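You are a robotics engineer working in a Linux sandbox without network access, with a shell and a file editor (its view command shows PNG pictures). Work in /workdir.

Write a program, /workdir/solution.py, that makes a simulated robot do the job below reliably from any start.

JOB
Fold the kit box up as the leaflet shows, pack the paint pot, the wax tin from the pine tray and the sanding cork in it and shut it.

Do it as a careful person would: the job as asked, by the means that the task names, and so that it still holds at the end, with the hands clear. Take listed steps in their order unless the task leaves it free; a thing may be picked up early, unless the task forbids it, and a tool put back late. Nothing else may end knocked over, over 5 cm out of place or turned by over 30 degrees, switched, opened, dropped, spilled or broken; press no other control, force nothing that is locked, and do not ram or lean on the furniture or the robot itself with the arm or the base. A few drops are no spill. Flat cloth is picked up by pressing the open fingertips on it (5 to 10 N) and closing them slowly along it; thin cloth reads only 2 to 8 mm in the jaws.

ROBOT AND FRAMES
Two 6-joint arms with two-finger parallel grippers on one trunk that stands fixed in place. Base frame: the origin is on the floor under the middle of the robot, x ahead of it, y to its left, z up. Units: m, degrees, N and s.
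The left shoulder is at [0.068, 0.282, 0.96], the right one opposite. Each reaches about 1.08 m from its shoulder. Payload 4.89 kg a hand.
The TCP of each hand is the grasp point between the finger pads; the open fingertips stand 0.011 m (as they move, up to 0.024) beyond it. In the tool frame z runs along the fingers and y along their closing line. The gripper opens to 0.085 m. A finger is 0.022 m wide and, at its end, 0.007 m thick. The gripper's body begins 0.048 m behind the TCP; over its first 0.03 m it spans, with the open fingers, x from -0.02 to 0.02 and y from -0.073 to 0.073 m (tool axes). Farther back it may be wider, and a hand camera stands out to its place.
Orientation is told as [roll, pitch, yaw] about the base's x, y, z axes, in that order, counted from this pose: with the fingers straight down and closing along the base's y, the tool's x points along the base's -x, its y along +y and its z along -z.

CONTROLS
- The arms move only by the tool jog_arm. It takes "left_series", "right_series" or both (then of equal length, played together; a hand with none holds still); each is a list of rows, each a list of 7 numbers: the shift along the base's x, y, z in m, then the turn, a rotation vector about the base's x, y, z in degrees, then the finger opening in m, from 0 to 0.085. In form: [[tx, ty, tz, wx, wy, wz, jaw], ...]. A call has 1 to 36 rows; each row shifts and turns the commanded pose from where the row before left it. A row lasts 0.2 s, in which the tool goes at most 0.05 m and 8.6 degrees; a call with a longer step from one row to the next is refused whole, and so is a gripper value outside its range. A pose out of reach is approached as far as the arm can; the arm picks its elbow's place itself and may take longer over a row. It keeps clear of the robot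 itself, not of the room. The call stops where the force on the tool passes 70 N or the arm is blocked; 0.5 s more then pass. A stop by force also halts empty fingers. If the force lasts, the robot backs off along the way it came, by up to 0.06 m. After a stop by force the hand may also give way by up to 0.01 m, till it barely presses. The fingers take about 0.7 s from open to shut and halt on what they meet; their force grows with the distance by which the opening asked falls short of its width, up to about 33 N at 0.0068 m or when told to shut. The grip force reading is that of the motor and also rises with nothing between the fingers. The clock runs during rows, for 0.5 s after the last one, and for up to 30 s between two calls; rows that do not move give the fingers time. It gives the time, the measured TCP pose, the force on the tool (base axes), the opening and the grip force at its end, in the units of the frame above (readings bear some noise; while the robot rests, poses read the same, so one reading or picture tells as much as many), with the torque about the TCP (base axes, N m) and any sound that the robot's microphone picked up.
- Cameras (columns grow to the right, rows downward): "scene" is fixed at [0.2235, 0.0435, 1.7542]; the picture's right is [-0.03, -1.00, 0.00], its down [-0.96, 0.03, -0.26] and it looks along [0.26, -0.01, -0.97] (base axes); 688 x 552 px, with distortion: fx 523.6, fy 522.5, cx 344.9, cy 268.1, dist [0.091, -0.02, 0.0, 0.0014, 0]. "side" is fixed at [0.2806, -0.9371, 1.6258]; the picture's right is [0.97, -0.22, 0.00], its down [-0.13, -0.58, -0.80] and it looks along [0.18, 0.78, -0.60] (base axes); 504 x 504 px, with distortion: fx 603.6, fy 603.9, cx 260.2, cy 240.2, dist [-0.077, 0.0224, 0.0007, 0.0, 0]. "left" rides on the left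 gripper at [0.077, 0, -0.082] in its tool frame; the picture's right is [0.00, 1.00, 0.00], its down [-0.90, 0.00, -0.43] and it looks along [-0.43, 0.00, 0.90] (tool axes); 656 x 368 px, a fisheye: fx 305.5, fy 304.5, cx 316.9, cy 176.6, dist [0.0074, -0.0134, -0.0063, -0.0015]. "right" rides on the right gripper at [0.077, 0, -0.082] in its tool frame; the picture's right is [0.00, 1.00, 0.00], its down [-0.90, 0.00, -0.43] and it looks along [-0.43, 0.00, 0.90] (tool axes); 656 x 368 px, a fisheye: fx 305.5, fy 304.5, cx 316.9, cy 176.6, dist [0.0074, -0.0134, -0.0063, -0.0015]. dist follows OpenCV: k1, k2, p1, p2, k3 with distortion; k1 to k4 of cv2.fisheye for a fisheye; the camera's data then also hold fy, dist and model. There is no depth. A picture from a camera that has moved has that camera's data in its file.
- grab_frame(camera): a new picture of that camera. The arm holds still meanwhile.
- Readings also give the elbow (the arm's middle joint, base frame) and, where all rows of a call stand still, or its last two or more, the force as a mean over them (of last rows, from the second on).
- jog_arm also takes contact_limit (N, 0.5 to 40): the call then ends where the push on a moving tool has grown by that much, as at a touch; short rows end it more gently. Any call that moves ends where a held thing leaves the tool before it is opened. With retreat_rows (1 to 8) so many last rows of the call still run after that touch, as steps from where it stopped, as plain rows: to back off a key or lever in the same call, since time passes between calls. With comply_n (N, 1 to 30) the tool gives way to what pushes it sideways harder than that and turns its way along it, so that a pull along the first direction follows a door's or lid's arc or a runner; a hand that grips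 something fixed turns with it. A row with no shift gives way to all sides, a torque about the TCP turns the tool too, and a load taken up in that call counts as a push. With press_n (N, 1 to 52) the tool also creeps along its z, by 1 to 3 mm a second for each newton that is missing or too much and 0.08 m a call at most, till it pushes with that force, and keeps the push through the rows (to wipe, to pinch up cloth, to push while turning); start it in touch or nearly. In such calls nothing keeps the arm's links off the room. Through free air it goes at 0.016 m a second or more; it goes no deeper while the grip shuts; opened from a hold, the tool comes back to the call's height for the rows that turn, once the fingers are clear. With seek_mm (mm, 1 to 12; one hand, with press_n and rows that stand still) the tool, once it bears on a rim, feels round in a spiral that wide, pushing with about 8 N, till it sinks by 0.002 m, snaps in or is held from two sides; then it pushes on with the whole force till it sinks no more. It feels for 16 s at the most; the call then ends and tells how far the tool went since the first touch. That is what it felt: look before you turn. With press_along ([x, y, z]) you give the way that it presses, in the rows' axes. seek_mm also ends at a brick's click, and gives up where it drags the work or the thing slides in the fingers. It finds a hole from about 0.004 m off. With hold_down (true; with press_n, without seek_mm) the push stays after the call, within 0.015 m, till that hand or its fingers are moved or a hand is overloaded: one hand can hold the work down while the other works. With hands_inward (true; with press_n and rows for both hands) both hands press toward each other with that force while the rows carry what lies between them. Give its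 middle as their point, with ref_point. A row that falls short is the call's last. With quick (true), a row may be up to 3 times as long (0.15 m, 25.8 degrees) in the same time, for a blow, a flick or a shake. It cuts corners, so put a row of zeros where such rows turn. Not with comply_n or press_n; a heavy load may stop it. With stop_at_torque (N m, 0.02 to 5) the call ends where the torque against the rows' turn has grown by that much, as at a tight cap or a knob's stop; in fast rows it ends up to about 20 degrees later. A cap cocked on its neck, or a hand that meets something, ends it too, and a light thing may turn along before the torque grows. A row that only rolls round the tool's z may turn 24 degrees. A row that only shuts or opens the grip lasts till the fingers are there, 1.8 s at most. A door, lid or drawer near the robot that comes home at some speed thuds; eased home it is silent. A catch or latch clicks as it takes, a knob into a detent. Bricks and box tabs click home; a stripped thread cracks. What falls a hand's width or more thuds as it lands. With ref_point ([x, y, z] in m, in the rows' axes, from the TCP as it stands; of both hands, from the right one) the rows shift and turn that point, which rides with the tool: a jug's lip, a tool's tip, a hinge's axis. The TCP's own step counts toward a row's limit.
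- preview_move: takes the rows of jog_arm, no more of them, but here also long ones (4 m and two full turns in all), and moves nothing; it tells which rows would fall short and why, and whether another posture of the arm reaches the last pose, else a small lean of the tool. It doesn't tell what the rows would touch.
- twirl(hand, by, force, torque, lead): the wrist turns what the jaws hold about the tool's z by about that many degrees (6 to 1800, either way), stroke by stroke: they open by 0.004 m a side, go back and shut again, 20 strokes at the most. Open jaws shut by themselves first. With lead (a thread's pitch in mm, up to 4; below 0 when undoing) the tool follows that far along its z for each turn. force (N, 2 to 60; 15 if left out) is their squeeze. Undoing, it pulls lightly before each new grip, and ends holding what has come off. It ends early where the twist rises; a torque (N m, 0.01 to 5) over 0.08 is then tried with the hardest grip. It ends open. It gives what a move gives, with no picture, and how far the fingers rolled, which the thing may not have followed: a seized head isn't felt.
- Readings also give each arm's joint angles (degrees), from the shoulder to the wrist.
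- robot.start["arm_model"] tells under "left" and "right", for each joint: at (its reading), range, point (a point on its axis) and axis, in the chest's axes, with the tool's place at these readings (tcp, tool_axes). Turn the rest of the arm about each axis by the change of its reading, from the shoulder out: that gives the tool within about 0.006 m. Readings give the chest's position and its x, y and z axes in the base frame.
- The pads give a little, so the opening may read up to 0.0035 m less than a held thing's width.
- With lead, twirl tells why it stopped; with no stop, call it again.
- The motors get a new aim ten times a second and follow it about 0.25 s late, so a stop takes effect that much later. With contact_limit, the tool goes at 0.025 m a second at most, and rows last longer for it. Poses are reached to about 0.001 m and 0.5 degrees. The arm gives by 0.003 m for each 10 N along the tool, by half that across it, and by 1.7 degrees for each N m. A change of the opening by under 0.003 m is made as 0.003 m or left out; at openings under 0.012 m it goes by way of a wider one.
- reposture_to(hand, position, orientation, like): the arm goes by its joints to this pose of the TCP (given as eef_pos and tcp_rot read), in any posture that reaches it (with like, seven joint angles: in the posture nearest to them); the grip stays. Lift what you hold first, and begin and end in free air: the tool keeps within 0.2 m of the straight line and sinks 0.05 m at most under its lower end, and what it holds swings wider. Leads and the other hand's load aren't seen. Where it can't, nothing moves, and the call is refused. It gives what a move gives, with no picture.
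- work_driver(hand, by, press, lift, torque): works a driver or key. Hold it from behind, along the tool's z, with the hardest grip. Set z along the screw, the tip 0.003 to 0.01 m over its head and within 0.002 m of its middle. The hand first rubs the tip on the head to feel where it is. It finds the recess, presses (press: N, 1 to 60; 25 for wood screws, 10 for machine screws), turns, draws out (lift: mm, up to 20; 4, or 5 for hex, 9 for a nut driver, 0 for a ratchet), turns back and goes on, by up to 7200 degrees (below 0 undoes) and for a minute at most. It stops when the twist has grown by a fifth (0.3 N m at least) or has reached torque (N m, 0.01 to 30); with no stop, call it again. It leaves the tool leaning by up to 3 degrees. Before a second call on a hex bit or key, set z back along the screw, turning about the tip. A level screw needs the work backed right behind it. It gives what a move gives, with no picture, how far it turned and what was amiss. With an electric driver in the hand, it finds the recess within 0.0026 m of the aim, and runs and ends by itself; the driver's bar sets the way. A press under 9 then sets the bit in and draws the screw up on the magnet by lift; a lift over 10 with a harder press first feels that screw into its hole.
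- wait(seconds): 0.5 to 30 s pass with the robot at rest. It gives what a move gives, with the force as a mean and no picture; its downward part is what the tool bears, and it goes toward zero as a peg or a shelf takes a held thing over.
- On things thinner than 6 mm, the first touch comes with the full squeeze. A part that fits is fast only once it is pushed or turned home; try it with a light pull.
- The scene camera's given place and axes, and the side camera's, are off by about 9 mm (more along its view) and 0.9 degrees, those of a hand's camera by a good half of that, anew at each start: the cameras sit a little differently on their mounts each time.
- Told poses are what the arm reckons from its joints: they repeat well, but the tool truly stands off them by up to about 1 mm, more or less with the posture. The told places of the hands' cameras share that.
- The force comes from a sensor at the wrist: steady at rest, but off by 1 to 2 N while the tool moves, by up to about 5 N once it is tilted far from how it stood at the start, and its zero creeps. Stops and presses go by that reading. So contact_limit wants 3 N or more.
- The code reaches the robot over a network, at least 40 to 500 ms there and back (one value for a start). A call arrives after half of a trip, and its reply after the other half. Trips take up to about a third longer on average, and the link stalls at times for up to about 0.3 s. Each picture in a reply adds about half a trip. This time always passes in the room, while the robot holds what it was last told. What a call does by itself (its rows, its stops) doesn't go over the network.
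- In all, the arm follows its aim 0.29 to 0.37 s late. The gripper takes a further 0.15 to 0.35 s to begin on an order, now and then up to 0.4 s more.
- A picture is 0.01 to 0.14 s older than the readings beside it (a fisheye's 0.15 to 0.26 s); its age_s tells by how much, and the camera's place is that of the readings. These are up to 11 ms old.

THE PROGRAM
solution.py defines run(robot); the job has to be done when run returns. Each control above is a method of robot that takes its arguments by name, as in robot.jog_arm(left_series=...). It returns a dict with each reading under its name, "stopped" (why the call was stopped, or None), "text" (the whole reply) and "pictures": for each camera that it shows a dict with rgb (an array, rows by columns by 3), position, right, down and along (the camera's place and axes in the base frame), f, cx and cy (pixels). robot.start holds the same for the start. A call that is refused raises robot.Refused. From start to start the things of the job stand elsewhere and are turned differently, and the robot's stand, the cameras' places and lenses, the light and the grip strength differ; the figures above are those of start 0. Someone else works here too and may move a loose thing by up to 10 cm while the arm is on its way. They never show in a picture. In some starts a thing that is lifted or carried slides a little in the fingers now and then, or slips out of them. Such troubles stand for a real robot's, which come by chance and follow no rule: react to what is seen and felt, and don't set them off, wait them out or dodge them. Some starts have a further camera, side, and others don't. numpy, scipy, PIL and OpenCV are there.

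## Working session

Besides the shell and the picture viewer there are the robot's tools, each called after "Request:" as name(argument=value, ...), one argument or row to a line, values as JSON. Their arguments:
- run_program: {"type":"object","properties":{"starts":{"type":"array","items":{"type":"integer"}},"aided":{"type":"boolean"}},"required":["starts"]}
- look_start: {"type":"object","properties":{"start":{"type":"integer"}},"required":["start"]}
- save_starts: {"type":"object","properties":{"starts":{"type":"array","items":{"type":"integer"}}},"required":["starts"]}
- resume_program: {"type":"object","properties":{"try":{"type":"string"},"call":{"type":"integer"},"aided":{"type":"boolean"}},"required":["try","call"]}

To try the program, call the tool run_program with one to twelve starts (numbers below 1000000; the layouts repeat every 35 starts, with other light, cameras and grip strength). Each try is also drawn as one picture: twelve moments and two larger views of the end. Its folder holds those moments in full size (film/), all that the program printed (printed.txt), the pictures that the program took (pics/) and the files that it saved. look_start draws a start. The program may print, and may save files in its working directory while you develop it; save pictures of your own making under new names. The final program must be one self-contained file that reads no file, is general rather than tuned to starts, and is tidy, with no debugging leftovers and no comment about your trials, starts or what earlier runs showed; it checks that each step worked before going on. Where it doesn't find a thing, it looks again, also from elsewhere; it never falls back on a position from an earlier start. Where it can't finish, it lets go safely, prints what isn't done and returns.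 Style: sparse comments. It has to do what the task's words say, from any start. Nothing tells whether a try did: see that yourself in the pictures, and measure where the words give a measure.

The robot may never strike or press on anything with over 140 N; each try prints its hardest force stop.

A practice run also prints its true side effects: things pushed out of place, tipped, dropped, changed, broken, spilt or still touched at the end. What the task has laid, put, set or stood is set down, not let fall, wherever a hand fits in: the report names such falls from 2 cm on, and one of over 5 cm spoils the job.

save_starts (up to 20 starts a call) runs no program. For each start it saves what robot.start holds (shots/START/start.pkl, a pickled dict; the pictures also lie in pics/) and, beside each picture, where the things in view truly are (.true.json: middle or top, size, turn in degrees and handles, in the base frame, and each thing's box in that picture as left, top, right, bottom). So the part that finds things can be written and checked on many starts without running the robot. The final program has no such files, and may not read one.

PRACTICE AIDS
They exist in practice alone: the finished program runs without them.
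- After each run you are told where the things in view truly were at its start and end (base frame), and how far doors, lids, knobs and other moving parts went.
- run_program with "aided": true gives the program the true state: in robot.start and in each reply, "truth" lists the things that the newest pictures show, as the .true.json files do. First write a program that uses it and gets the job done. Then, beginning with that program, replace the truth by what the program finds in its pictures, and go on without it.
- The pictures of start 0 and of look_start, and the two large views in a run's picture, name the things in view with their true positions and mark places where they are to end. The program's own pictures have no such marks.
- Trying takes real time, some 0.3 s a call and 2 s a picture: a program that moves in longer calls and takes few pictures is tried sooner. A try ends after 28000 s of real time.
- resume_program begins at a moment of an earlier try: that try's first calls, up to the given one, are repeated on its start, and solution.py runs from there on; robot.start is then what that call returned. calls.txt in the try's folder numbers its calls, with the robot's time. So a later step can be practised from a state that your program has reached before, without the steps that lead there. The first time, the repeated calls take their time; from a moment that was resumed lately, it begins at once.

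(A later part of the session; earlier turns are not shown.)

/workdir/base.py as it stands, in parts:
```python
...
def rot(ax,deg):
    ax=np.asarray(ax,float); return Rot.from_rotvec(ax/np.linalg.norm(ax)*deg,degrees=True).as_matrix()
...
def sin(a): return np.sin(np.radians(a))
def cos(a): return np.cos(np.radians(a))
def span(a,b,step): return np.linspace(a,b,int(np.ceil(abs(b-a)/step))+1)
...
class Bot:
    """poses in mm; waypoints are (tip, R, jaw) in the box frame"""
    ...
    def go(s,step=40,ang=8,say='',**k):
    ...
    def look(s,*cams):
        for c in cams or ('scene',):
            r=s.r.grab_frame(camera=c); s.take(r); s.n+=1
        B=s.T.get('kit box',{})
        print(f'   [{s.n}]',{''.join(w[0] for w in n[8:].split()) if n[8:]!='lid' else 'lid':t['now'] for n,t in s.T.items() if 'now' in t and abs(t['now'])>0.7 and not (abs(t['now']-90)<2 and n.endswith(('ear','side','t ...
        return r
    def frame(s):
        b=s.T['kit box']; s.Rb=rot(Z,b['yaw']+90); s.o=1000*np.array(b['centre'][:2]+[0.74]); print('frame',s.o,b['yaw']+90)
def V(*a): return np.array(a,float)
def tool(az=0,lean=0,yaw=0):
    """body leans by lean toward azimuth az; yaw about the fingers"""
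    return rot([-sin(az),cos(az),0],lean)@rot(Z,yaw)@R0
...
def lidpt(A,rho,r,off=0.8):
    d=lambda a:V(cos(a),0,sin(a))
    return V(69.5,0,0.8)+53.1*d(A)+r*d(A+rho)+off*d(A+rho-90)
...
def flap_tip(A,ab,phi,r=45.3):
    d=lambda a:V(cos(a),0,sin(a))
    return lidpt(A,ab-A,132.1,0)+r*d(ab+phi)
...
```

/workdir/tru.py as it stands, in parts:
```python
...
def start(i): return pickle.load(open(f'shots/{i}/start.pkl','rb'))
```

```bash
cd /workdir; cat e.py; cat runs/029_start29/calls.txt | tail -45; cat lib.py tru.py
```

```text
def run(robot):
    b=Bot(robot); b.frame(); h='right'
    R=tool(yaw=90); p=V(-67.1,-20,30)
    b.go(right=[(p+80*Z,R,20),(p,R,20),(p,R,0)])
    b.go(right=[(p,R,0)]*2+[(p+80*X,R,0)],step=15)
    p=p+80*X
    b.go(right=[(p,R,20)]*3+[(p+80*Z,R,20),(V(20,-160,150),R,0)]); b.look('scene'); b.frame()
    def push(ab):
        I=lambda *y:np.interp(ab,[25,50,100,120,137,150],y)
        A=I(22,43,88,89.5,89.5,89)
        return under(A,ab-A,I(118,115,115,102,85,68),0,tool(0,I(35,38,40,38,32,22),90))
    p,R,j=push(25); print(p)
    RL=tool(180,30)
    b.go(left=[(V(-60,120,150),tool(180,10),70),(V(-90,0,120),RL,70),(V(-67,0,66),RL,70)],right=[(V(230,-160,170),tool(0,20,90),0),(p+V(40,0,50),R,0),(p+V(15,0,0),R,0)])
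    b.go(left=[(V(-67,0,66),RL,70)]*5,press_n=18,press_along=[0,0,-1],hold_down=True,say='brace')
    for a,c in((25,50),(50,75),(75,100),(100,120),(120,137)):
        b.go(right=[push(x) for x in span(a,c,5)],say='up'); b.look(h)
    b.go(left=[(V(-78,0,66),RL,70),(V(-125,0,100),RL,70),(V(-125,0,120),tool(),0)]); b.look('left')
    b.go(right=[push(x) for x in span(137,150,3)[1:]],say='150'); b.look('left')
    def astride(ab,lam,j):
        e=V(-cos(lam),0,sin(lam))
        return lidpt(89,ab-89,62,0.8+7*max(0,sin(180-ab-lam)))-e*j/2,tool(0,lam,90),j
    def wrench(ab,j=70):
        rear=V(71.3,0,40); n=V(sin(ab),0,-cos(ab))
        lam=180-ab+np.degrees(np.arcsin((lidpt(89,ab-89,62)-rear)@n/j))
        return rear+V(-cos(lam),0,sin(lam))*j/2,tool(0,lam,90),j
    b.go(right=[astride(150,22,j) for j in span(0,85,8)]+[astride(150,22,85)]*2+[astride(150,l,85) for l in (30,36,40)]+[wrench(150)]*3,step=6,say='wrench'); b.look('left','side')
    def guide(ab,phi,lean=0): return flap_tip(89,ab,phi)+V(-11.5,0,-13),tool(180,lean),0
    p0=guide(150,48)[0]
    way=[(p0+V(-13,0,15),tool(),0)]+[guide(np.interp(f,[48,103],[150,152]),f,np.interp(f,[70,103],[0,6])) for f in span(48,103,6)]
    print(way[-1][0])
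    b.go(left=way[:1]); b.look('left')
    for a,c in((1,3),(3,6),(6,20)):
        b.go(left=way[a:c],step=5,say='tuck'); b.look('left')
    t=way[-1][0]; t[2]=max(t[2],59)
    for ab,du,lean in((157,-1,9),(162,-3,12),(168,-4,14)):
        b.go(left=[(t+V(du,0,1),tool(180,lean),0)]*2,right=[wrench(ab-2.5),wrench(ab)],step=4,say='lower'); b.look('left')
    b.go(left=[(t+V(-35,0,10),tool(180,14),0)],step=8); b.look('left')
    b.go(right=[wrench(ab) for ab in span(168,181,2)],step=4,say='home'); b.look('left')
    robot.wait(seconds=10)
    p,R,j=wrench(181)
    b.go(right=[(p+V(3,0,12),R,78),(p+V(10,0,60),R,78)],step=4); b.look('left')
    b.go(right=[(V(0,-200,170),tool(yaw=90),0)],left=[(V(-100,0,150),tool(),70),(V(50,200,200),tool(),70)])
    b.look('side','scene'); robot.wait(seconds=20); b.look('side')
263 504.3 s jog_arm
264 505.4 s jog_arm
265 505.5 s grab_frame
266 506.7 s jog_arm
267 506.9 s grab_frame
268 508.1 s jog_arm
269 508.3 s grab_frame
270 511.1 s jog_arm
271 511.3 s grab_frame
272 513.3 s jog_arm
273 513.5 s grab_frame
274 514.7 s jog_arm
275 516.4 s jog_arm
276 516.6 s grab_frame
277 518.6 s jog_arm
278 518.8 s grab_frame
279 524.1 s jog_arm
280 524.3 s grab_frame
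281 524.6 s grab_frame
282 525.8 s jog_arm
283 526.0 s grab_frame
284 527.9 s jog_arm
285 528.1 s grab_frame
286 529.6 s jog_arm
287 529.8 s grab_frame
288 532.0 s jog_arm
289 532.1 s grab_frame
290 533.5 s jog_arm
291 533.7 s grab_frame
292 535.1 s jog_arm
293 535.3 s grab_frame
294 536.6 s jog_arm
295 536.9 s grab_frame
296 538.8 s jog_arm
297 539.0 s grab_frame
298 541.5 s jog_arm
299 541.7 s grab_frame
300 552.5 s wait
301 556.7 s jog_arm
302 556.9 s grab_frame
303 560.4 s jog_arm
304 560.6 s grab_frame
305 560.9 s grab_frame
306 581.8 s wait
307 582.0 s grab_frame
import numpy as np, cv2, time
from scipy.spatial.transform import Rotation as Rot
R0=np.diag([-1.,1,-1])
def rpy2R(rpy): return Rot.from_euler('xyz',rpy,degrees=True).as_matrix()@R0
def R2rpy(R): return Rot.from_matrix(R@R0.T).as_euler('xyz',degrees=True)
def project(cam,P):
    P=np.asarray(P,float); d=P-cam['position']
    x,y,z=d@cam['right'],d@cam['down'],d@cam['along']
    k=cam['dist']
    if cam['model']=='fisheye':
        r=np.hypot(x,y); th=np.arctan2(r,z); t2=th*th
        s=th*(1+t2*(k[0]+t2*(k[1]+t2*(k[2]+t2*k[3]))))/np.maximum(r,1e-9)
        u,v=x*s,y*s
    else:
        x,y=x/z,y/z; r2=x*x+y*y; s=1+r2*(k[0]+r2*(k[1]+r2*k[4]))
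        u=x*s+2*k[2]*x*y+k[3]*(r2+2*x*x); v=y*s+k[2]*(r2+2*y*y)+2*k[3]*x*y
    return np.stack([cam['cx']+cam['f']*u,cam['cy']+cam['fy']*v],-1)
def plane_view(cam,o,ex,ey,w,h,res):
    j,i=np.meshgrid(np.arange(w),np.arange(h))
    P=np.asarray(o)+j[...,None]*res*np.asarray(ex)+i[...,None]*res*np.asarray(ey)
    uv=project(cam,P).astype(np.float32)
    return cv2.remap(cam['rgb'],uv[...,0],uv[...,1],cv2.INTER_CUBIC)
import json,glob,pickle,numpy as np
def truth(i):
    T={}
    for f in glob.glob(f'shots/{i}/pics/*.true.json'):
        for t in json.load(open(f))['things']: T[t['name']]=t
    return T
def start(i): return pickle.load(open(f'shots/{i}/start.pkl','rb'))
```

```bash
cd /workdir; cat runs/029_start29/printed.txt | cut -c1-260; head -20 runs/029_start29/calls.txt; sed -n 255,266p runs/029_start29/calls.txt; cat runs/026_start29/solution.py | sed -n '/^def run/,$p'
```

```text
frame [382. 190. 740.] -1.0
   [4] {'wt': 87.2, 'bw': 34.8, 'rlw': 87.8, 'lid': -1.2, 'llw': 87.1} [80.  -0.6  1. ] -91.0 0
frame [462. 188. 740.] -1.0
[215.    0.   32.4]
[5] 502.1  l tip [-72.1  71.6 138.4] err [-2.  71.6 73.8] F [-0.   0.3  0.4] jaw 70.1  
[5] 502.1  r tip [ 235.8 -107.5  140.3] err [   1.9 -107.6  110.2] F [-1.   0.3 -0.7] jaw 0.0  
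[6] 504.3 brace l tip [-67.3   2.6  53.3] err [ -0.4   2.4 -12.8] F [-3.2  7.5 17.3] jaw 72.5  
[7] 505.4 up r tip [ 232.9 -101.7  133.1] err [  58.3 -101.9   48.3] F [-1.2  0.3 -0.3] jaw 0.0  
   [8] {'wt': 87.2, 'bw': 34.8, 'rlw': 87.8, 'lid': -1.2, 'llw': 87.1, 'lf': 48.7, 'iw': 92.0} [ 1. -1.  1.] -91.0 0
[9] 506.7 up r tip [226.3 -94.5 128.6] err [ 93.6 -94.7 -15.9] F [-1.4  0.4 -0.1] jaw 0.0  
   [10] {'wt': 87.2, 'bw': 34.8, 'rlw': 87.8, 'lid': -1.2, 'llw': 87.1, 'lf': 48.7, 'iw': 92.0} [ 1. -1.  1.] -91.0 0
[11] 508.1 up r tip [216.8 -87.7 130.2] err [154.6 -88.1 -29.5] F [-1.   0.2 -0.1] jaw 0.0  
   [12] {'wt': 87.2, 'bw': 34.8, 'rlw': 87.8, 'lid': -1.2, 'llw': 87.1, 'lf': 48.7, 'iw': 92.0} [ 1. -1.  1.] -91.0 0
[13] 511.1 up r tip [ 25.3   0.4 138.6] err [0.2 0.4 0.2] F [-1.7  1.  -0.7] jaw 0.0  
   [14] {'wt': 87.2, 'bw': 34.8, 'rlw': 87.8, 'lid': -1.2, 'llw': 87.1, 'lf': 48.7, 'iw': 92.0} [ 1. -1.  1.] -91.0 0
[15] 513.3 up r tip [ 14.2   0.6 108.9] err [0.  0.8 0.1] F [-1.2  0.7 -0.7] jaw 0.0  
   [16] {'wt': 87.2, 'bw': 34.8, 'rlw': 87.8, 'lid': -1.2, 'llw': 87.1, 'lf': 48.7, 'iw': 92.0} [ 1. -1.  1.] -91.0 0
[17] 514.7  l tip [-99.4  -1.6  75.2] err [ 13.6  -1.1 -48. ] F [ 0.2  0.7 -0.5] jaw 70.1 stopped in row 3 (left hand): the held thing left the tool; the comman 
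   [19] {'wt': 87.2, 'bw': 34.8, 'rlw': 87.8, 'lid': -1.2, 'llw': 87.1, 'lf': 48.7, 'iw': 92.1} [ 3.  -1.9  1. ] -90.0 0
[20] 518.6 150 r tip [18.4  0.8 86.1] err [0.1 0.9 0.1] F [-0.8  0.4 -0.2] jaw 0.0  
   [21] {'wt': 87.2, 'bw': 34.8, 'rlw': 87.8, 'lid': -1.2, 'llw': 87.1, 'lf': 48.7, 'iw': 92.1} [ 3.  -1.9  1. ] -90.0 0
[22] 524.1 wrench r tip [45.1  0.2 63.1] err [0.6 0.3 0.5] F [-1.3  0.8 -0.5] jaw 70.3  
   [24] {'wt': 87.2, 'bw': 34.8, 'rlw': 87.8, 'lid': -1.2, 'llw': 87.1, 'lf': 48.7, 'iw': 92.1} [ 3.  -1.9  1. ] -90.0 0
[-69.4   0.   59.2]
   [26] {'wt': 87.2, 'bw': 34.8, 'rlw': 87.8, 'lid': -1.2, 'llw': 87.1, 'lf': 48.7, 'iw': 92.1} [ 3.  -1.9  1. ] -90.0 0
[27] 527.9 tuck l tip [-97.5  -0.2  88. ] err [-0.3 -0.1 -0.3] F [-0.6 -0.2  0.1] jaw 0.0  
   [28] {'wt': 87.2, 'bw': 34.8, 'rlw': 87.8, 'lid': -1.2, 'llw': 87.1, 'lf': 48.7, 'iw': 92.1} [ 3.  -1.9  1. ] -90.0 0
[29] 529.6 tuck l tip [-90.9   0.3  75.4] err [-0.2  0.4 -0.3] F [0.  0.  0.1] jaw 0.0  
   [30] {'wt': 87.2, 'bw': 34.8, 'rlw': 87.8, 'lid': -1.2, 'llw': 87.1, 'lf': 48.7, 'iw': 92.1} [ 3.  -1.9  1. ] -90.0 0
[31] 532.0 tuck l tip [-69.6   0.1  58.8] err [-0.1  0.2 -0.3] F [-0.6  0.4 -0.1] jaw 0.0  
   [32] {'wt': 87.2, 'bw': 34.8, 'rlw': 87.8, 'lid': -1.2, 'llw': 87.1, 'lf': 48.7, 'iw': 92.1} [ 3.  -1.9  1. ] -90.0 0
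[33] 533.5 lower l tip [-70.6  -0.   60.3] err [-0.1 -0.1  0.2] F [-0.   0.2 -0.2] jaw 0.0  
[33] 533.5 lower r tip [42.9  0.  60. ] err [0.7 0.1 0.5] F [-1.4  1.2 -0.6] jaw 70.3  
   [34] {'wt': 87.2, 'bw': 34.8, 'rlw': 87.8, 'lid': -1.2, 'llw': 87.1, 'lf': 48.7, 'iw': 92.1} [ 3.  -1.9  1. ] -90.0 0
[35] 535.1 lower l tip [-72.8   0.2  60.3] err [-0.3  0.2  0.2] F [-0.   0.1 -0.4] jaw 0.0  
[35] 535.1 lower r tip [41.5  0.1 57.7] err [0.8 0.2 0.6] F [-1.3  0.4 -0.3] jaw 70.3  
   [36] {'wt': 87.2, 'bw': 34.8, 'rlw': 87.8, 'lid': -1.2, 'llw': 87.1, 'lf': 48.7, 'iw': 92.1} [ 3.  -1.9  1. ] -90.0 0
[37] 536.6 lower l tip [-73.3   0.1  60.4] err [0.1 0.2 0.3] F [-0.   0.3 -0.4] jaw 0.0  
[37] 536.6 lower r tip [40.   0.1 54.2] err [0.8 0.1 0.1] F [-0.9  0.8 -0.1] jaw 70.3  
   [38] {'wt': 87.2, 'bw': 34.8, 'rlw': 87.8, 'lid': -1.2, 'llw': 87.1, 'lf': 48.7, 'iw': 92.1} [ 3.  -1.9  1. ] -90.0 0
   [40] {'wt': 87.2, 'bw': 34.8, 'rlw': 87.8, 'lid': -1.2, 'llw': 87.1, 'lf': 48.7, 'iw': 92.1} [ 3.  -1.9  1. ] -90.0 0
[41] 541.5 home r tip [37.8  0.1 47. ] err [0.8 0.1 0.2] F [-0.   0.6 -0.1] jaw 70.3  
   [42] {'wt': 87.2, 'bw': 34.8, 'rlw': 87.8, 'lid': -1.2, 'llw': 87.1, 'lf': 48.7, 'iw': 92.1} [ 3.  -1.9  1. ] -90.0 0
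   [44] {'wt': 87.2, 'bw': 34.8, 'rlw': 87.8, 'lid': -1.2, 'llw': 87.1, 'lf': 48.7, 'iw': 92.1} [ 3.  -1.9  1. ] -90.0 0
   [47] {'wt': 87.2, 'bw': 34.8, 'rlw': 87.8, 'lid': -1.2, 'llw': 87.1, 'lf': 48.7, 'iw': 92.1} [ 3.  -1.9  1. ] -90.0 0
   [48] {'wt': 87.2, 'bw': 34.8, 'rlw': 87.8, 'lid': -1.2, 'llw': 87.1, 'lf': 48.7, 'iw': 92.1} [ 3.  -1.9  1. ] -90.0 0
1 3.4 s jog_arm
2 4.8 s jog_arm
3 6.2 s jog_arm
4 7.7 s jog_arm
5 9.4 s jog_arm
6 11.2 s jog_arm
7 12.5 s jog_arm
8 13.9 s jog_arm
9 15.6 s jog_arm
10 17.5 s jog_arm
11 17.7 s grab_frame
12 19.9 s jog_arm
13 20.1 s grab_frame
14 22.6 s jog_arm
15 30.7 s jog_arm
16 33.7 s jog_arm
17 33.9 s grab_frame
18 36.3 s jog_arm
19 36.5 s grab_frame
20 38.0 s jog_arm
255 487.9 s grab_frame
256 488.2 s grab_frame
257 488.5 s grab_frame
258 493.3 s jog_arm
259 495.8 s jog_arm
260 498.8 s jog_arm
261 499.0 s grab_frame
262 502.1 s jog_arm
263 504.3 s jog_arm
264 505.4 s jog_arm
265 505.5 s grab_frame
266 506.7 s jog_arm
def run(robot):
    b=Bot(robot); b.frame(); h='right'
    RL=tool(90,15,-90)
    def at(A,rho,jaw,back=0):
        ab=A+rho; R=tool(0,35-ab)
        return lidpt(A,rho,66,-27)+V(0,-81.3,0)-R[:,2]*back,R,jaw
    b.go(left=[(V(-25,30,130),RL,0)],right=[(V(250,-80,140),tool(),30),at(0,0,30,70)])
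    hold(b,'left',-25,30,RL,25)
    b.go(right=[at(0,0,30)],step=20)
    b.go(right=[at(0,0,0)]*2,say='grip'); b.look(h)
    for a,c in((0,45),(45,88)):
        b.go(right=[at(A,-A/20,0) for A in span(a,c,4)[1:]],say='up'); b.look(h)
    b.go(right=[at(88,-4.4,0)]*25,say='dwell')
    b.go(right=[at(A,-A/20,0) for A in span(88,54,4)[1:]],say='down'); b.look(h)
    b.go(right=[at(54,-2.7,30)]*3+[at(54,-2.7,30,50)]); b.look(h)
    t=b.tip(h)
    b.go(right=[(t+V(0,-80,20),tool(),30)])
    up(b,'left',100)
    b.go(left=[(V(-40,200,170),tool(),70)],right=[(V(0,-200,160),tool(),0)])
    b.look('scene','side'); b.frame()
    for a in(('paint pot',46,(-27,32)),('wax tin',52,(35,29)),('sanding cork',45,(0,-32))): pack(b,*a)
    b.look('scene','side')
```

```bash
cd /workdir; for r in 012 015 016 017 023; do echo "== $r"; sed -n '/^def run/,$p' runs/${r}_start29/solution.py; done; python3 -c "
import pickle,json
s=pickle.load(open('shots/29/start.pkl','rb'))
print(json.dumps(s['arm_model'],default=lambda x:list(x))[:3500])"
```

```text
== 012
def run(robot):
    b=Bot(robot); b.frame()
    H={-1:'right',1:'left'}
    def holder(s):
        g=H[-s]; R=tool(-90*s,18,90*s)
        b.go(**{H[s]:[(V(0,s*150,110),tool(yaw=-90*s),0)],g:[(V(0,-s*40,110),R,0)]})
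        hold(b,g,0,-s*25,R)
    for s in(1,-1):
        holder(s)
        crease(b,H[s],V(0,s*83.5,0),V(0,s,0),53,145,7,tool(yaw=-90*s))
        if s>0: up(b,H[-s],110)
    for s in(-1,1):
        if s>0: holder(s)
        for e in(-1,1):
            ear(b,H[s],s,e); b.look(H[s])
        up(b,H[-s],110); up(b,H[s],110)
    R=tool(90,15,-155)
    b.go(left=[(V(35,100,120),tool(yaw=-80),0),(V(35,25,110),R,0)],right=[(V(-150,-60,120),tool(),0)])
    hold(b,'left',35,20,R)
    front(b,'right')
    up(b,'left',120)
    b.go(left=[(V(100,150,200),tool(yaw=-80),0)],right=[(V(100,-300,200),tool(),0)])
    b.look('scene','side')
== 015
def run(robot):
    b=Bot(robot); b.o=V(446,186,740); h='right'; du=8.69; v=-30*Y
    def grip(inner,lean,jaw,c):
        R=tool(180,lean,90); y=rot(-Y,lean)@X
        return (inner-y*(jaw/2+c)+v+X*du,R,jaw)
    def both(rho,r):
        p=chain(89,rho,r); lean=np.interp(rho,[100,150],[10,0])
        return grip(p,lean,max(0,(p[0]+71)/cos(lean)),0)
    b.go(**{h:[both(rho,36) for rho in (140,150,160,168)]},step=5)
    p,R,j=both(176,33)
    p=V(-66.8+du,-30,22)
    b.go(**{h:[(p,R,8)]*4},step=5,say='roll4'); b.look(h)
    up(b,'left',90)
    RL=tool(90,20,-90)
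    t=V(-66.8+du,40,53)
    b.go(left=[(V(20,50,100),tool(90,20,-120),0),(t+Z*30,RL,0),(t+Z*12,RL,0)],say='over'); b.look('left')
    for d in (0,3,6,9,12):
        r=b.go(left=[(t-Z*d,RL,0)],step=2,say='down'); b.look(h)
        if b.F('left')[2]>45: break
    b.go(left=[(t+Z*30,RL,0)]); b.look(h)
    b.go(**{h:[(p,R,30)]*3}); b.look(h)
    b.go(**{h:[(p+Z*80,R,30)]}); b.look(h)
    b.go(left=[(V(100,150,200),tool(yaw=-80),0)],right=[(V(-30,-120,120),tool(yaw=90),85)])
    b.look('scene','side','right')
== 016
def run(robot):
    b=Bot(robot); b.o=V(446,186,740); h='right'; du=8.69
    R=tool(yaw=90); p=V(-66.8+du,-30,22); RL=tool(90,20,-90)
    t=V(-66.8+du,40,53)
    for j in (5,0):
        b.go(**{h:[(p,R,j)]*4},step=5,say='pinch'); b.look(h)
    b.go(left=[(t-Z*5,RL,0)],step=2,say='down'); b.look(h)
    b.go(**{h:[(p-Z*10,R,0)]*4},step=2,say='lower'); b.look(h)
    p=p-Z*10
    b.go(**{h:[(p,R,15)]*3}); b.look(h)
    b.go(left=[(t+Z*30,RL,0)]); b.look(h)
    b.go(**{h:[(p+Z*80,R,15)]}); b.look(h)
    b.go(left=[(V(100,150,200),tool(yaw=-80),0)],right=[(V(-30,-120,120),tool(yaw=90),85)])
    b.look('scene','side','right')
== 017
def run(robot):
    b=Bot(robot); b.frame(); print(list(robot.start))
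    R=tool(yaw=90); p=V(-67.1,0,20)
    b.go(right=[(p+70*Z,R,30),(p,R,30),(p,R,3)],left=[(V(100,200,150),tool(yaw=-60),0)])
    b.go(right=[(p,R,3)]*3+[(p-70*X,R,3)],step=15)
    p=p-70*X
    b.go(right=[(p,R,30)]*3+[(p+80*Z,R,30)]); b.look('right'); b.frame()
    b.go(right=[(V(150,-150,130),tool(),0)],left=[(V(150,100,130),tool(yaw=-90),0)])
    hold(b,'left',165,40,tool(90,18,-90))
    crease(b,'right',V(254.7,-15,0),X,45.3,163,7,tool())
    b.go(right=[(V(205,-150,110),tool(yaw=90),0)])
    up(b,'left',60)
    hold(b,'left',195,35,tool(90,15,-90))
    crease(b,'right',V(205,-80,0),-Y,46,152,7,tool(yaw=90))
    up(b,'left',110)
    b.go(left=[(V(205,150,110),tool(yaw=-90),0)],right=[(V(195,-45,110),tool(-90,15,90),0)])
    hold(b,'right',195,-35,tool(-90,15,90))
    crease(b,'left',V(205,80,0),Y,46,152,7,tool(yaw=-90))
    up(b,'right',110)
    b.go(left=[(V(200,150,150),tool(),0)],right=[(V(0,-120,150),tool(yaw=90),30)])
    b.look('scene','side','left','right')
== 023
def run(robot):
    b=Bot(robot); b.frame()
    b.go(right=[(V(150,-150,130),tool(),0)],left=[(V(150,100,130),tool(yaw=-90),0)])
    hold(b,'left',150,32,tool(90,20,-90))
    crease(b,'right',V(254.7,-10,0),X,45.3,98,0.4,tool())
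    b.go(right=[(V(205,-150,110),tool(yaw=90),0)])
    up(b,'left',60)
    hold(b,'left',195,35,tool(90,15,-90))
    crease(b,'right',V(205,-80,0),-Y,46,148,6,tool(yaw=90))
    up(b,'left',110)
    b.go(left=[(V(205,150,110),tool(yaw=-90),0)],right=[(V(195,-45,110),tool(-90,15,90),0)])
    hold(b,'right',195,-35,tool(-90,15,90))
    crease(b,'left',V(205,80,0),Y,46,148,6,tool(yaw=-90))
    up(b,'right',110)
    R=tool()
    b.go(left=[(V(100,150,150),tool(yaw=-45),70),(V(-70,30,130),tool(180,20),70)],right=[(V(250,-60,130),tool(yaw=45),0),(V(312,-10,110),R,0)])
    b.look('scene','left','right'); b.frame()
    brace(b)
    def at(ab,phi):
        p=flap_tip(0,ab,phi)-16*Z if ab+phi<90 else flap_tip(0,ab,phi,29)
        return p+V(12,-10,0),R,0
    way=[at(0,phi) for phi in (35,45,55,65,72)]+[at(ab,72) for ab in span(0,52,6)[1:]]
    b.go(right=[(way[0][0]+X*5,R,0)]+way[:5],say='flap'); b.look('right')
    b.go(right=way[5:],say='lift'); b.look('right')
    t=way[-1][0]
    b.go(right=[(t+V(25,0,15),R,0),(t+V(60,0,40),R,0)]); b.look('right')
    p,R,j=rod2(14); p[2]=11*sin(33)+1
    b.go(right=[(V(200,-150,150),tool(-90,10,50),0),(p+V(0,-25,80),R,0),(p+V(0,-25,0),R,0)])
    b.go(right=[(p+V(0,-5,0),R,0)],step=5,say='in'); b.look('right')
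    for a,c in((14,60),(60,100)):
        b.go(right=[rod2(x) for x in span(a,c,5)[1:]],say='up'); b.look('right')
    R=tool(-60,38,90); n=V(1,0,0)
    def low(A,rho,r):
        n=V(sin(A+rho),0,-cos(A+rho)); pts=FINGER@R.T
        return lidpt(A,rho,r)-n*(pts@n).min()-55*Y,R,0
    b.go(right=[low(66,36,40),low(75,28,20),low(85,22,8),low(90,20,8)]+[low(90,20,8)]*25,step=8,say='wall'); b.look('right')
    p=low(90,20,8)[0]
    b.go(right=[(p+V(20,-15,0),R,0),(p+V(35,-50,0),R,0),(p+V(35,-70,60),R,0)],step=8); b.look('right')
    b.go(left=[(V(-80,0,120),tool(180,20),70),(V(-40,200,170),tool(),70)],right=[(V(0,-200,160),tool(),0)])
    b.look('scene','side'); b.frame()
    for a in(('paint pot',46,(-27,32)),('wax tin',52,(35,29)),('sanding cork',45,(0,-32))): pack(b,*a)
    b.look('scene','side')
{"left": {"at": [3.97, 15.69, 0.0, 94.44, 110.12, 90.0, 3.97], "range": [[-170.0, 170.0], [-95.0, 112.0], [0.0, 0.0], [2.0, 164.0], [-66.0, 273.0], [-170.0, 170.0], [-175.0, 175.0]], "point": [[0.06, 0.42, 0.0], [0.0504, 0.2823, 0.0], [0.0504, 0.2823, 0.0], [0.1742, 0.405, 0.4092], [0.5414, 0.3795, 0.2742], [0.5326, 0.2528, 0.2742], [0.6323, 0.2459, 0.1742]], "axis": [[0.0, 0.0, -1.0], [0.0693, 0.9976, 0.0], [0.0, 0.0, 0.0], [0.0693, 0.9976, 0.0], [-0.0693, -0.9976, 0.0], [0.9976, -0.0693, -0.0003], [0.0003, 0.0, 1.0]], "slides": [false, false, false, false, false, false, false], "tcp": [0.6323, 0.2459, 0.0321], "tool_axes": [[-1.0, 0.0001, 0.0003], [0.0001, 1.0, 0.0], [-0.0003, 0.0, -1.0]]}, "right": {"at": [9.41, 2.82, 0.0, 107.28, 110.12, 90.0, 9.39], "range": [[-170.0, 170.0], [-95.0, 112.0], [0.0, 0.0], [2.0, 164.0], [-66.0, 273.0], [-170.0, 170.0], [-175.0, 175.0]], "point": [[0.06, -0.42, 0.0], [0.0374, -0.2839, 0.0], [0.0374, -0.2839, 0.0], [0.0795, -0.4097, 0.4245], [0.4427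, -0.3495, 0.2897], [0.4219, -0.2242, 0.2897], [0.5206, -0.2078, 0.1898]], "axis": [[0.0, 0.0, 1.0], [-0.1635, 0.9865, 0.0], [0.0, 0.0, 0.0], [-0.1635, 0.9865, 0.0], [0.1635, -0.9865, 0.0], [-0.9865, -0.1635, -0.0002], [0.0002, 0.0001, -1.0]], "slides": [false, false, false, false, false, false, false], "tcp": [0.5206, -0.2078, 0.0477], "tool_axes": [[-1.0, -0.0003, -0.0002], [-0.0003, 1.0, 0.0001], [0.0002, 0.0001, -1.0]]}}
```

```bash
cd /workdir; for r in 021 022; do echo "== $r"; sed -n '/^def run/,$p' runs/${r}_start29/solution.py; cut -c1-230 runs/${r}_start29/printed.txt | tail -32; done; ls runs/021_start29 runs/022_start29; cat shots/29/pics/000_scene.true.json | python3 -c "
import json,sys
for t in json.load(sys.stdin)['things']: print(t)" | cut -c1-420
```

```text
== 021
def run(robot):
    b=Bot(robot); b.frame(); RB=tool()
    p,R,j=rod(0,10,64,-80,33); p[2]=11*sin(33)+1
    b.go(left=[(V(100,170,170),RB,70),(V(-70,0,110),RB,70),(V(-70,0,62),RB,70)],right=[(V(50,-150,150),tool(-90,10,50),0),(p+V(0,-25,80),R,0),(p+V(0,-25,0),R,0)])
    b.go(left=[(V(-70,0,62),RB,70)]*4,press_n=15,press_along=[0,0,-1],hold_down=True,say='top')
    b.go(right=[(p+V(0,-5,0),R,0)],step=5,say='in'); b.look('right')
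    def at(ab):
        A=np.interp(ab,[14,35,75,108,124,160,170,180],[0,10,40,70,84,85,87,90])
        return rod(A,ab-A,np.interp(ab,[14,90],[64,58]),np.interp(ab,[14,40,90,130,160],[-84,-79,-76,-68,-62]),np.interp(ab,[14,60,130,160],[33,38,38,15]))
    for a,c in((14,40),(40,70),(70,100),(100,124)):
        b.go(right=[at(x) for x in span(a,c,5)[1:]],say='up'); b.look('right')
    b.go(left=[(V(-70,0,70),RB,70),(V(-92,0,70),RB,70),(V(-92,0,25),RB,70),(V(-82.5,0,25),RB,70)],step=10); b.look('left')
    for a,c in((124,140),(140,152),(152,160),(160,168),(168,175),(175,180),(180,183)):
        b.go(right=[at(x) for x in span(a,c,4)[1:]],step=5,say='shut'); b.look('right')
    robot.wait(seconds=3)
    t=b.tip('right')
    b.go(right=[(t+Z*25,b.ori('right'),0)],step=3); b.look('right')
    b.go(right=[(V(0,-200,170),tool(yaw=90),0)],left=[(V(-100,0,30),RB,70),(V(-100,0,150),RB,70),(V(50,200,200),RB,70)])
    b.look('side','scene'); robot.wait(seconds=10); b.look('side')
frame [381. 189. 740.] 0.0
[2] 490.7 top l tip [-69.4  -0.   54.3] err [ 0.5  0.  -7.7] F [-2.4  0.5 15.5] jaw 71.6  
[3] 493.4 in r tip [188.8 -84.8   6.7] err [-0.8  0.2 -0.3] F [-0.9 -2.1  0.3] jaw 0.0  
   [4] {'llw': 90.2, 'rlw': 90.0, 'lid': 17.2, 'lf': 98.5} [0. 0. 1.] -90.0 0
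[5] 495.7 up r tip [183.8 -78.1  34.5] err [-0.5  0.9 -0.1] F [-1.1 -2.2 -0.5] jaw 0.0  
   [6] {'bw': 8.4, 'llw': 90.2, 'rlw': 90.0, 'lid': 30.4, 'lf': 98.5} [0. 1. 1.] -90.0 0
[7] 498.1 up r tip [150.9 -77.2  81. ] err [-0.7 -0.  -0.5] F [-0.1 -2.8 -1. ] jaw 0.0  
   [8] {'bw': 31.5, 'llw': 90.2, 'rlw': 90.0, 'lid': 38.6, 'lf': 98.5} [0. 1. 1.] -90.0 0
[9] 500.4 up r tip [ 95.5 -73.5 106.8] err [-0.5  0.5 -0.6] F [ 0.1 -0.2  0.7] jaw 0.0  
   [10] {'bw': 58.8, 'llw': 90.2, 'rlw': 90.0, 'lid': 44.0, 'lf': 98.5} [0. 1. 1.] -90.0 0
[11] 502.6 up r tip [ 50.7 -68.6 106.8] err [-0.6  0.6 -0.8] F [-0.7 -0.2  0.4] jaw 0.0  
   [12] {'bw': 82.9, 'llw': 90.2, 'rlw': 90.0, 'lid': 42.3, 'lf': 98.5} [0. 1. 1.] -90.0 0
[13] 504.0  l tip [-70.7   0.1  66.1] err [11.9  0.2 41.1] F [ 0.   0.1 -0.6] jaw 70.3 stopped in row 3 (left hand): the held thing left the tool; the comman 
   [15] {'bw': 85.0, 'llw': 90.2, 'rlw': 90.0, 'lid': 38.1, 'lf': 104.1} [0. 1. 1.] -90.0 0
[16] 508.9 shut r tip [ 36.2 -65.5  98.2] err [-0.3  0.4 -0.1] F [ 0.6 -1.2  1.8] jaw 0.0  
   [17] {'bw': 90.5, 'llw': 90.2, 'rlw': 90.0, 'lid': 43.6, 'lf': 122.7} [0. 2. 1.] -91.0 0
[18] 510.6 shut r tip [ 28.6 -63.7  91.3] err [ 1.6 -0.2  3.6] F [ 5.5 -3.1  8. ] jaw 0.0  
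   [19] {'bw': 90.5, 'llw': 90.2, 'rlw': 90.0, 'lid': 50.3, 'lf': 130.6} [5. 7. 3.] -96.0 2
[20] 512.5 shut r tip [ 25.2 -62.3  85.4] err [ 3.3 -0.5  6.3] F [ 7.6 -5.4 15.2] jaw 0.0  
   [21] {'bw': 90.5, 'llw': 90.2, 'rlw': 90.0, 'lid': 56.5, 'lf': 126.8} [18. 15.  9.] -105.0 5
[22] 514.0 shut r tip [ 23.5 -62.4  83.1] err [ 6.  -0.6 12.2] F [11.6 -6.9 26.3] jaw 0.0  
   [23] {'bw': 90.5, 'llw': 90.2, 'rlw': 90.0, 'lid': 59.4, 'lf': 125.9} [21. 16. 11.] -107.0 7
[24] 515.7 shut r tip [ 12.9 -62.   62.3] err [-0.7 -0.1 -0.9] F [-0.4 -0.7  1.1] jaw 0.0  
   [25] {'bw': 90.4, 'llw': 90.2, 'rlw': 90.0, 'lid': 84.5, 'lf': 98.3} [26.  8.  1.] -112.0 0
[26] 517.3 shut r tip [ 11.3 -61.5  57.6] err [-0.3  0.4 -0. ] F [-0.4 -0.2  1.5] jaw 0.0  
   [27] {'bw': 90.5, 'llw': 90.2, 'rlw': 90.0, 'lid': 89.8, 'lf': 98.0} [26.  8.  1.] -112.0 0
[28] 518.6 shut r tip [ 11.3 -61.4  55. ] err [-0.2  0.4  0.1] F [-0.5 -0.1  1.8] jaw 0.0  
   [29] {'bw': 90.4, 'llw': 90.2, 'rlw': 90.0, 'lid': 92.5, 'lf': 97.9} [26.  8.  1.] -112.0 0
   [31] {'bw': 86.3, 'llw': 90.1, 'rlw': 90.0, 'lid': 73.8, 'lf': 97.9} [26.  8.  1.] -112.0 0
   [34] {'bw': 83.3, 'llw': 90.1, 'rlw': 90.0, 'lid': 57.5, 'lf': 97.9} [26.  8.  1.] -112.0 0
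   [35] {'bw': 83.3, 'llw': 90.1, 'rlw': 90.0, 'lid': 57.5, 'lf': 97.9} [26.  8.  1.] -112.0 0
== 022
def run(robot):
    b=Bot(robot)
    b.go(left=[(V(550,400,1000),tool(),0)],right=[(V(550,-400,1000),tool(),0)])
    seen={}
    for h in HANDS:
        for lean in (0,20,30):
            print(h,lean)
            for y in (130,190,250):
                out=[]
                for x in (250,280,310,340,370):
                    t=pv(b,h,V(x,y,795),tool(180,lean,0)); k=''.join(c for c in t if not c.isdigit())
                    if k not in seen: seen[k]=(len(seen),t)
                    out.append(seen[k][0])
                print(' y',y,out)
    for i,t in seen.values(): print(i,t[:330])
left 0
 y 130 [0, 0, 0, 0, 0]
 y 190 [0, 0, 0, 0, 0]
 y 250 [0, 0, 0, 0, 0]
left 20
 y 130 [0, 0, 0, 0, 0]
 y 190 [1, 1, 0, 0, 0]
 y 250 [2, 2, 2, 1, 0]
left 30
 y 130 [0, 0, 0, 0, 0]
 y 190 [2, 1, 1, 1, 0]
 y 250 [2, 2, 2, 2, 1]
right 0
 y 130 [0, 0, 0, 0, 0]
 y 190 [0, 0, 0, 0, 0]
 y 250 [3, 0, 0, 0, 0]
right 20
 y 130 [0, 0, 0, 0, 0]
 y 190 [4, 0, 0, 0, 0]
 y 250 [5, 4, 0, 0, 0]
right 30
 y 130 [0, 0, 0, 0, 0]
 y 190 [5, 3, 0, 0, 0]
 y 250 [5, 5, 5, 6, 0]
0 every row is in reach
1 left hand would fall short: row 2 (row 2: the arm would meet the robot's body; short by 0.039 m and 0.0 degrees; no clear posture reaches the last pose from here; it does with the tool turned by [-14.0, 0.0, -5.0] degrees about 
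2 left hand would fall short: row 2 (row 2: the arm would meet the robot's body; short by 0.095 m and 0.0 degrees; another posture of the arm reaches the last pose)
3 right hand would fall short: row 2 (row 2: the arm would meet the other arm; short by 0.14 m and 0.0 degrees; no clear posture reaches the last pose from here; it does with the tool turned by [0.0, 15.0, 0.0] degrees about the b
4 right hand would fall short: row 1, 2 (row 1: the arm would meet the other arm; short by 0.01 m and 0.0 degrees; no clear posture reaches the last pose from here; it does with the tool turned by [-10.0, 11.0, -4.0] degrees about
5 right hand would fall short: row 1, 2 (row 1: the arm would meet the other arm; short by 0.052 m and 1.0 degrees; no clear posture reaches the last pose from here; it does with the tool turned by [20.0, 21.0, 7.0] degrees about 
6 right hand would fall short: row 2 (row 2: the arm would meet the other arm; short by 0.016 m and 0.0 degrees; no clear posture reaches the last pose from here; it does with the tool turned by [-9.0, 11.0, -5.0] degrees about th
runs/021_start29:
calls.txt
film
film.png
pics
printed.txt
solution.py

runs/022_start29:
calls.txt
film
film.png
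pics
printed.txt
solution.py
{'name': 'kit box', 'centre': [0.446, 0.186, 0.741], 'size': [0.167, 0.139, 0.002], 'yaw': -90.0, 'tilt': 0, 'foot_top_z': [0.74, 0.742], 'box': [186, 310, 303, 431]}
{'name': 'paint pot', 'centre': [0.308, -0.203, 0.756], 'size': [0.046, 0.046, 0.025], 'yaw': -24.0, 'tilt': 0, 'foot_top_z': [0.744, 0.769], 'box': [417, 237, 443, 263]}
{'name': 'kit box inside', 'top': [0.447, 0.186, 0.742], 'size': [0.141, 0.106], 'yaw': -90.0}
{'name': 'wax tin', 'centre': [0.339, -0.134, 0.754], 'size': [0.052, 0.052, 0.02], 'yaw': -24.0, 'tilt': 0, 'foot_top_z': [0.744, 0.764], 'box': [382, 255, 409, 283]}
{'name': 'sanding cork', 'centre': [0.371, -0.063, 0.754], 'size': [0.07, 0.045, 0.02], 'yaw': -24.0, 'tilt': 0, 'foot_top_z': [0.744, 0.764], 'box': [340, 266, 377, 310]}
{'name': 'kit box left lid wing', 'centre': [0.638, 0.286, 0.741], 'handles': [[0.651, 0.304, 0.741]], 'moves': 'turns', 'axis': [1.0, 0.0, 0.0], 'pivot': [0.635, 0.266, 0.741], 'now': 0.0, 'shut_open': [90.0, 0.0], 'box': [105, 321, 164, 367]}
{'name': 'kit box lid', 'centre': [0.635, 0.186, 0.741], 'moves': 'turns', 'axis': [0.0, -1.0, 0.0], 'pivot': [0.569, 0.186, 0.741], 'now': 0.0, 'shut_open': [90.0, 0.0], 'box': [112, 253, 222, 363]}
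{'name': 'kit box left back ear', 'centre': [0.542, 0.296, 0.741], 'handles': [[0.563, 0.285, 0.741]], 'moves': 'turns', 'axis': [0.0, -1.0, 0.0], 'pivot': [0.513, 0.296, 0.741], 'now': 0.0, 'shut_open': [90.0, 0.0], 'box': [149, 364, 187, 406]}
{'name': 'kit box back wall', 'centre': [0.542, 0.186, 0.741], 'moves': 'turns', 'axis': [0.0, -1.0, 0.0], 'pivot': [0.516, 0.186, 0.741], 'now': -0.0, 'shut_open': [90.0, 0.0], 'box': [165, 293, 245, 382]}
{'name': 'kit box lid flap', 'centre': [0.723, 0.186, 0.741], 'handles': [[0.739, 0.186, 0.741]], 'moves': 'turns', 'axis': [0.0, -1.0, 0.0], 'pivot': [0.701, 0.186, 0.741], 'now': 0.0, 'shut_open': [90.0, 0.0], 'box': [102, 246, 168, 317]}
{'name': 'kit box right lid wing', 'centre': [0.638, 0.085, 0.741], 'handles': [[0.651, 0.068, 0.741]], 'moves': 'turns', 'axis': [-1.0, 0.0, 0.0], 'pivot': [0.635, 0.106, 0.741], 'now': 0.0, 'shut_open': [90.0, 0.0], 'box': [172, 242, 224, 293]}
{'name': 'kit box right back ear', 'centre': [0.541, 0.076, 0.741], 'handles': [[0.563, 0.08, 0.741]], 'moves': 'turns', 'axis': [0.0, -1.0, 0.0], 'pivot': [0.513, 0.075, 0.741], 'now': 0.0, 'shut_open': [90.0, 0.0], 'box': [224, 276, 263, 310]}
{'name': 'kit box left side', 'centre': [0.446, 0.296, 0.741], 'moves': 'turns', 'axis': [1.0, 0.0, 0.0], 'pivot': [0.446, 0.269, 0.741], 'now': -0.0, 'shut_open': [90.0, 0.0], 'box': [167, 382, 244, 455]}
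{'name': 'pine tray', 'centre': [0.34, -0.132, 0.746], 'size': [0.1, 0.24, 0.012], 'yaw': -24.0, 'tilt': 0, 'foot_top_z': [0.74, 0.752], 'box': [327, 220, 461, 322]}
{'name': 'yellow t-shirt', 'centre': [0.889, 0.306, 0.775], 'corners': [[0.774, 0.336, 0.743], [0.94, 0.22, 0.799], [0.986, 0.304, 0.771], [0.871, 0.429, 0.745]], 'top_z': 0.843, 'own_corners': [[0.913, 0.246, 0.741], [0.866, 0.297, 0.741], [0.9, 0.412, 0.741], [0.928, 0.33, 0.741]], 'lies_open': 0.17, 'neck': [0.91, 0.322, 0.817], 'box': [-17, 212, 65, 288]}
{'name': 'kit box right side', 'centre': [0.446, 0.076, 0.741], 'moves': 'turns', 'axis': [-1.0, 0.0, 0.0], 'pivot': [0.446, 0.102, 0.741], 'now': -0.0, 'shut_open': [90.0, 0.0], 'box': [246, 289, 320, 355]}
```

```bash
cd /workdir
cat > e.py <<'E'
PROF=np.array([(np.interp(h,[0,5.9,6,38,53,88,110],[7,7,12.5,14,33,62,62]),h) for h in np.arange(0,110,.5)])
def behind(A,ab,r,lean):
    d=V(cos(ab),0,sin(ab)); n=V(sin(ab),0,-cos(ab))
    pts=PROF[:,:1]*V(-cos(lean),0,sin(lean))+PROF[:,1:]*V(sin(lean),0,cos(lean))
    pts=pts[pts@d+r<=132]
    return lidpt(A,ab-A,r)-n*(pts@n).min(),tool(0,lean,90),0
def run(robot):
    b=Bot(robot); b.frame(); h='right'
    R=tool(yaw=90); p=V(-67.1,0,30)
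    b.go(left=[(V(-60,60,140),tool(yaw=45),20),(p+80*Z,R,20),(p,R,20),(p,R,0)],right=[(V(50,-330,200),tool(),0)])
    sh=V(45,-15,0)
    b.go(left=[(p,R,0)]*2+[(rot(Z,-a)@p+sh*a/90,rot(Z,-a)@R,0) for a in span(0,90,5)],step=15)
    p=rot(Z,-90)@p+sh; R=rot(Z,-90)@R
    b.go(left=[(p,R,20)]*3+[(p+80*Z,R,20)]); b.look('scene'); b.frame()
    def push(ab):
        I=lambda *y:np.interp(ab,[25,50,90,105,120,137,150],y)
        return behind(I(25,44,80,89,89.5,89.5,89),ab,I(108,110,112,112,102,85,68),I(30,28,25,25,25,25,22))
    p,R,j=push(30); print(p)
    RL=tool(180,30)
    b.go(left=[(V(-90,0,120),RL,70),(V(-67,0,66),RL,70)])
    b.go(left=[(V(-67,0,66),RL,70)]*5,press_n=18,press_along=[0,0,-1],hold_down=True,say='brace')
    b.go(right=[(p+V(50,0,60),R,0),(p+V(25,0,0),R,0)])
    for a,c in((30,60),(60,90),(90,115),(115,137)):
        b.go(right=[push(x) for x in span(a,c,5)],say='up'); b.look(h)
    b.go(left=[(V(-78,0,66),RL,70),(V(-125,0,100),RL,70),(V(-125,0,120),tool(),0)]); b.look('left')
    b.go(right=[push(x) for x in span(137,150,3)[1:]],say='150'); b.look('left')
    def astride(ab,lam,j):
        e=V(-cos(lam),0,sin(lam))
        return lidpt(89,ab-89,62,0.8+7*max(0,sin(180-ab-lam)))-e*j/2,tool(0,lam,90),j
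    def wrench(ab,j=70):
        rear=V(71.3,0,40); n=V(sin(ab),0,-cos(ab))
        lam=180-ab+np.degrees(np.arcsin((lidpt(89,ab-89,62)-rear)@n/j))
        return rear+V(-cos(lam),0,sin(lam))*j/2,tool(0,lam,90),j
    b.go(right=[astride(150,22,j) for j in span(0,85,8)]+[astride(150,22,85)]*2+[astride(150,l,85) for l in (30,36,40)]+[wrench(150)]*3,step=6,say='wrench'); b.look('left','side')
    def guide(ab,phi):
        d=ab+phi
        return flap_tip(89,ab,phi,36)+0.8*V(sin(d),0,-cos(d))-11*X,tool(),0
    way=[guide(150,f) for f in span(40,102,6)]
    print(way[-1][0])
    b.go(left=[(way[0][0]+V(-3,0,15),tool(),0)]); b.look('left')
    for a,c in((0,4),(4,8),(8,20)):
        b.go(left=way[a:c],step=5,say='tuck'); b.look('left')
    for ab,u,z,lean in((154,-69,66,4),(158,-70,60,8),(163,-71.5,60,12),(168,-73,60,14)):
        t=V(u,0,z)
        b.go(left=[(t,tool(180,lean),0)],right=[wrench(ab)],step=4,say='lower'); b.look('left')
    b.go(left=[(t+V(-35,0,10),tool(180,14),0)],step=8); b.look('left')
    b.go(right=[wrench(ab) for ab in span(168,181,2)],step=4,say='home'); b.look('left')
    robot.wait(seconds=10)
    p,R,j=wrench(181)
    b.go(right=[(p+V(3,0,12),R,78),(p+V(10,0,60),R,78)],step=4); b.look('left')
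    b.go(right=[(V(200,0,170),tool(yaw=90),0)],left=[(V(-150,0,170),tool(),70)])
    b.look('side','scene'); robot.wait(seconds=20); b.look('side')
E
cat base.py e.py > solution.py
```

```text
(no output)
```

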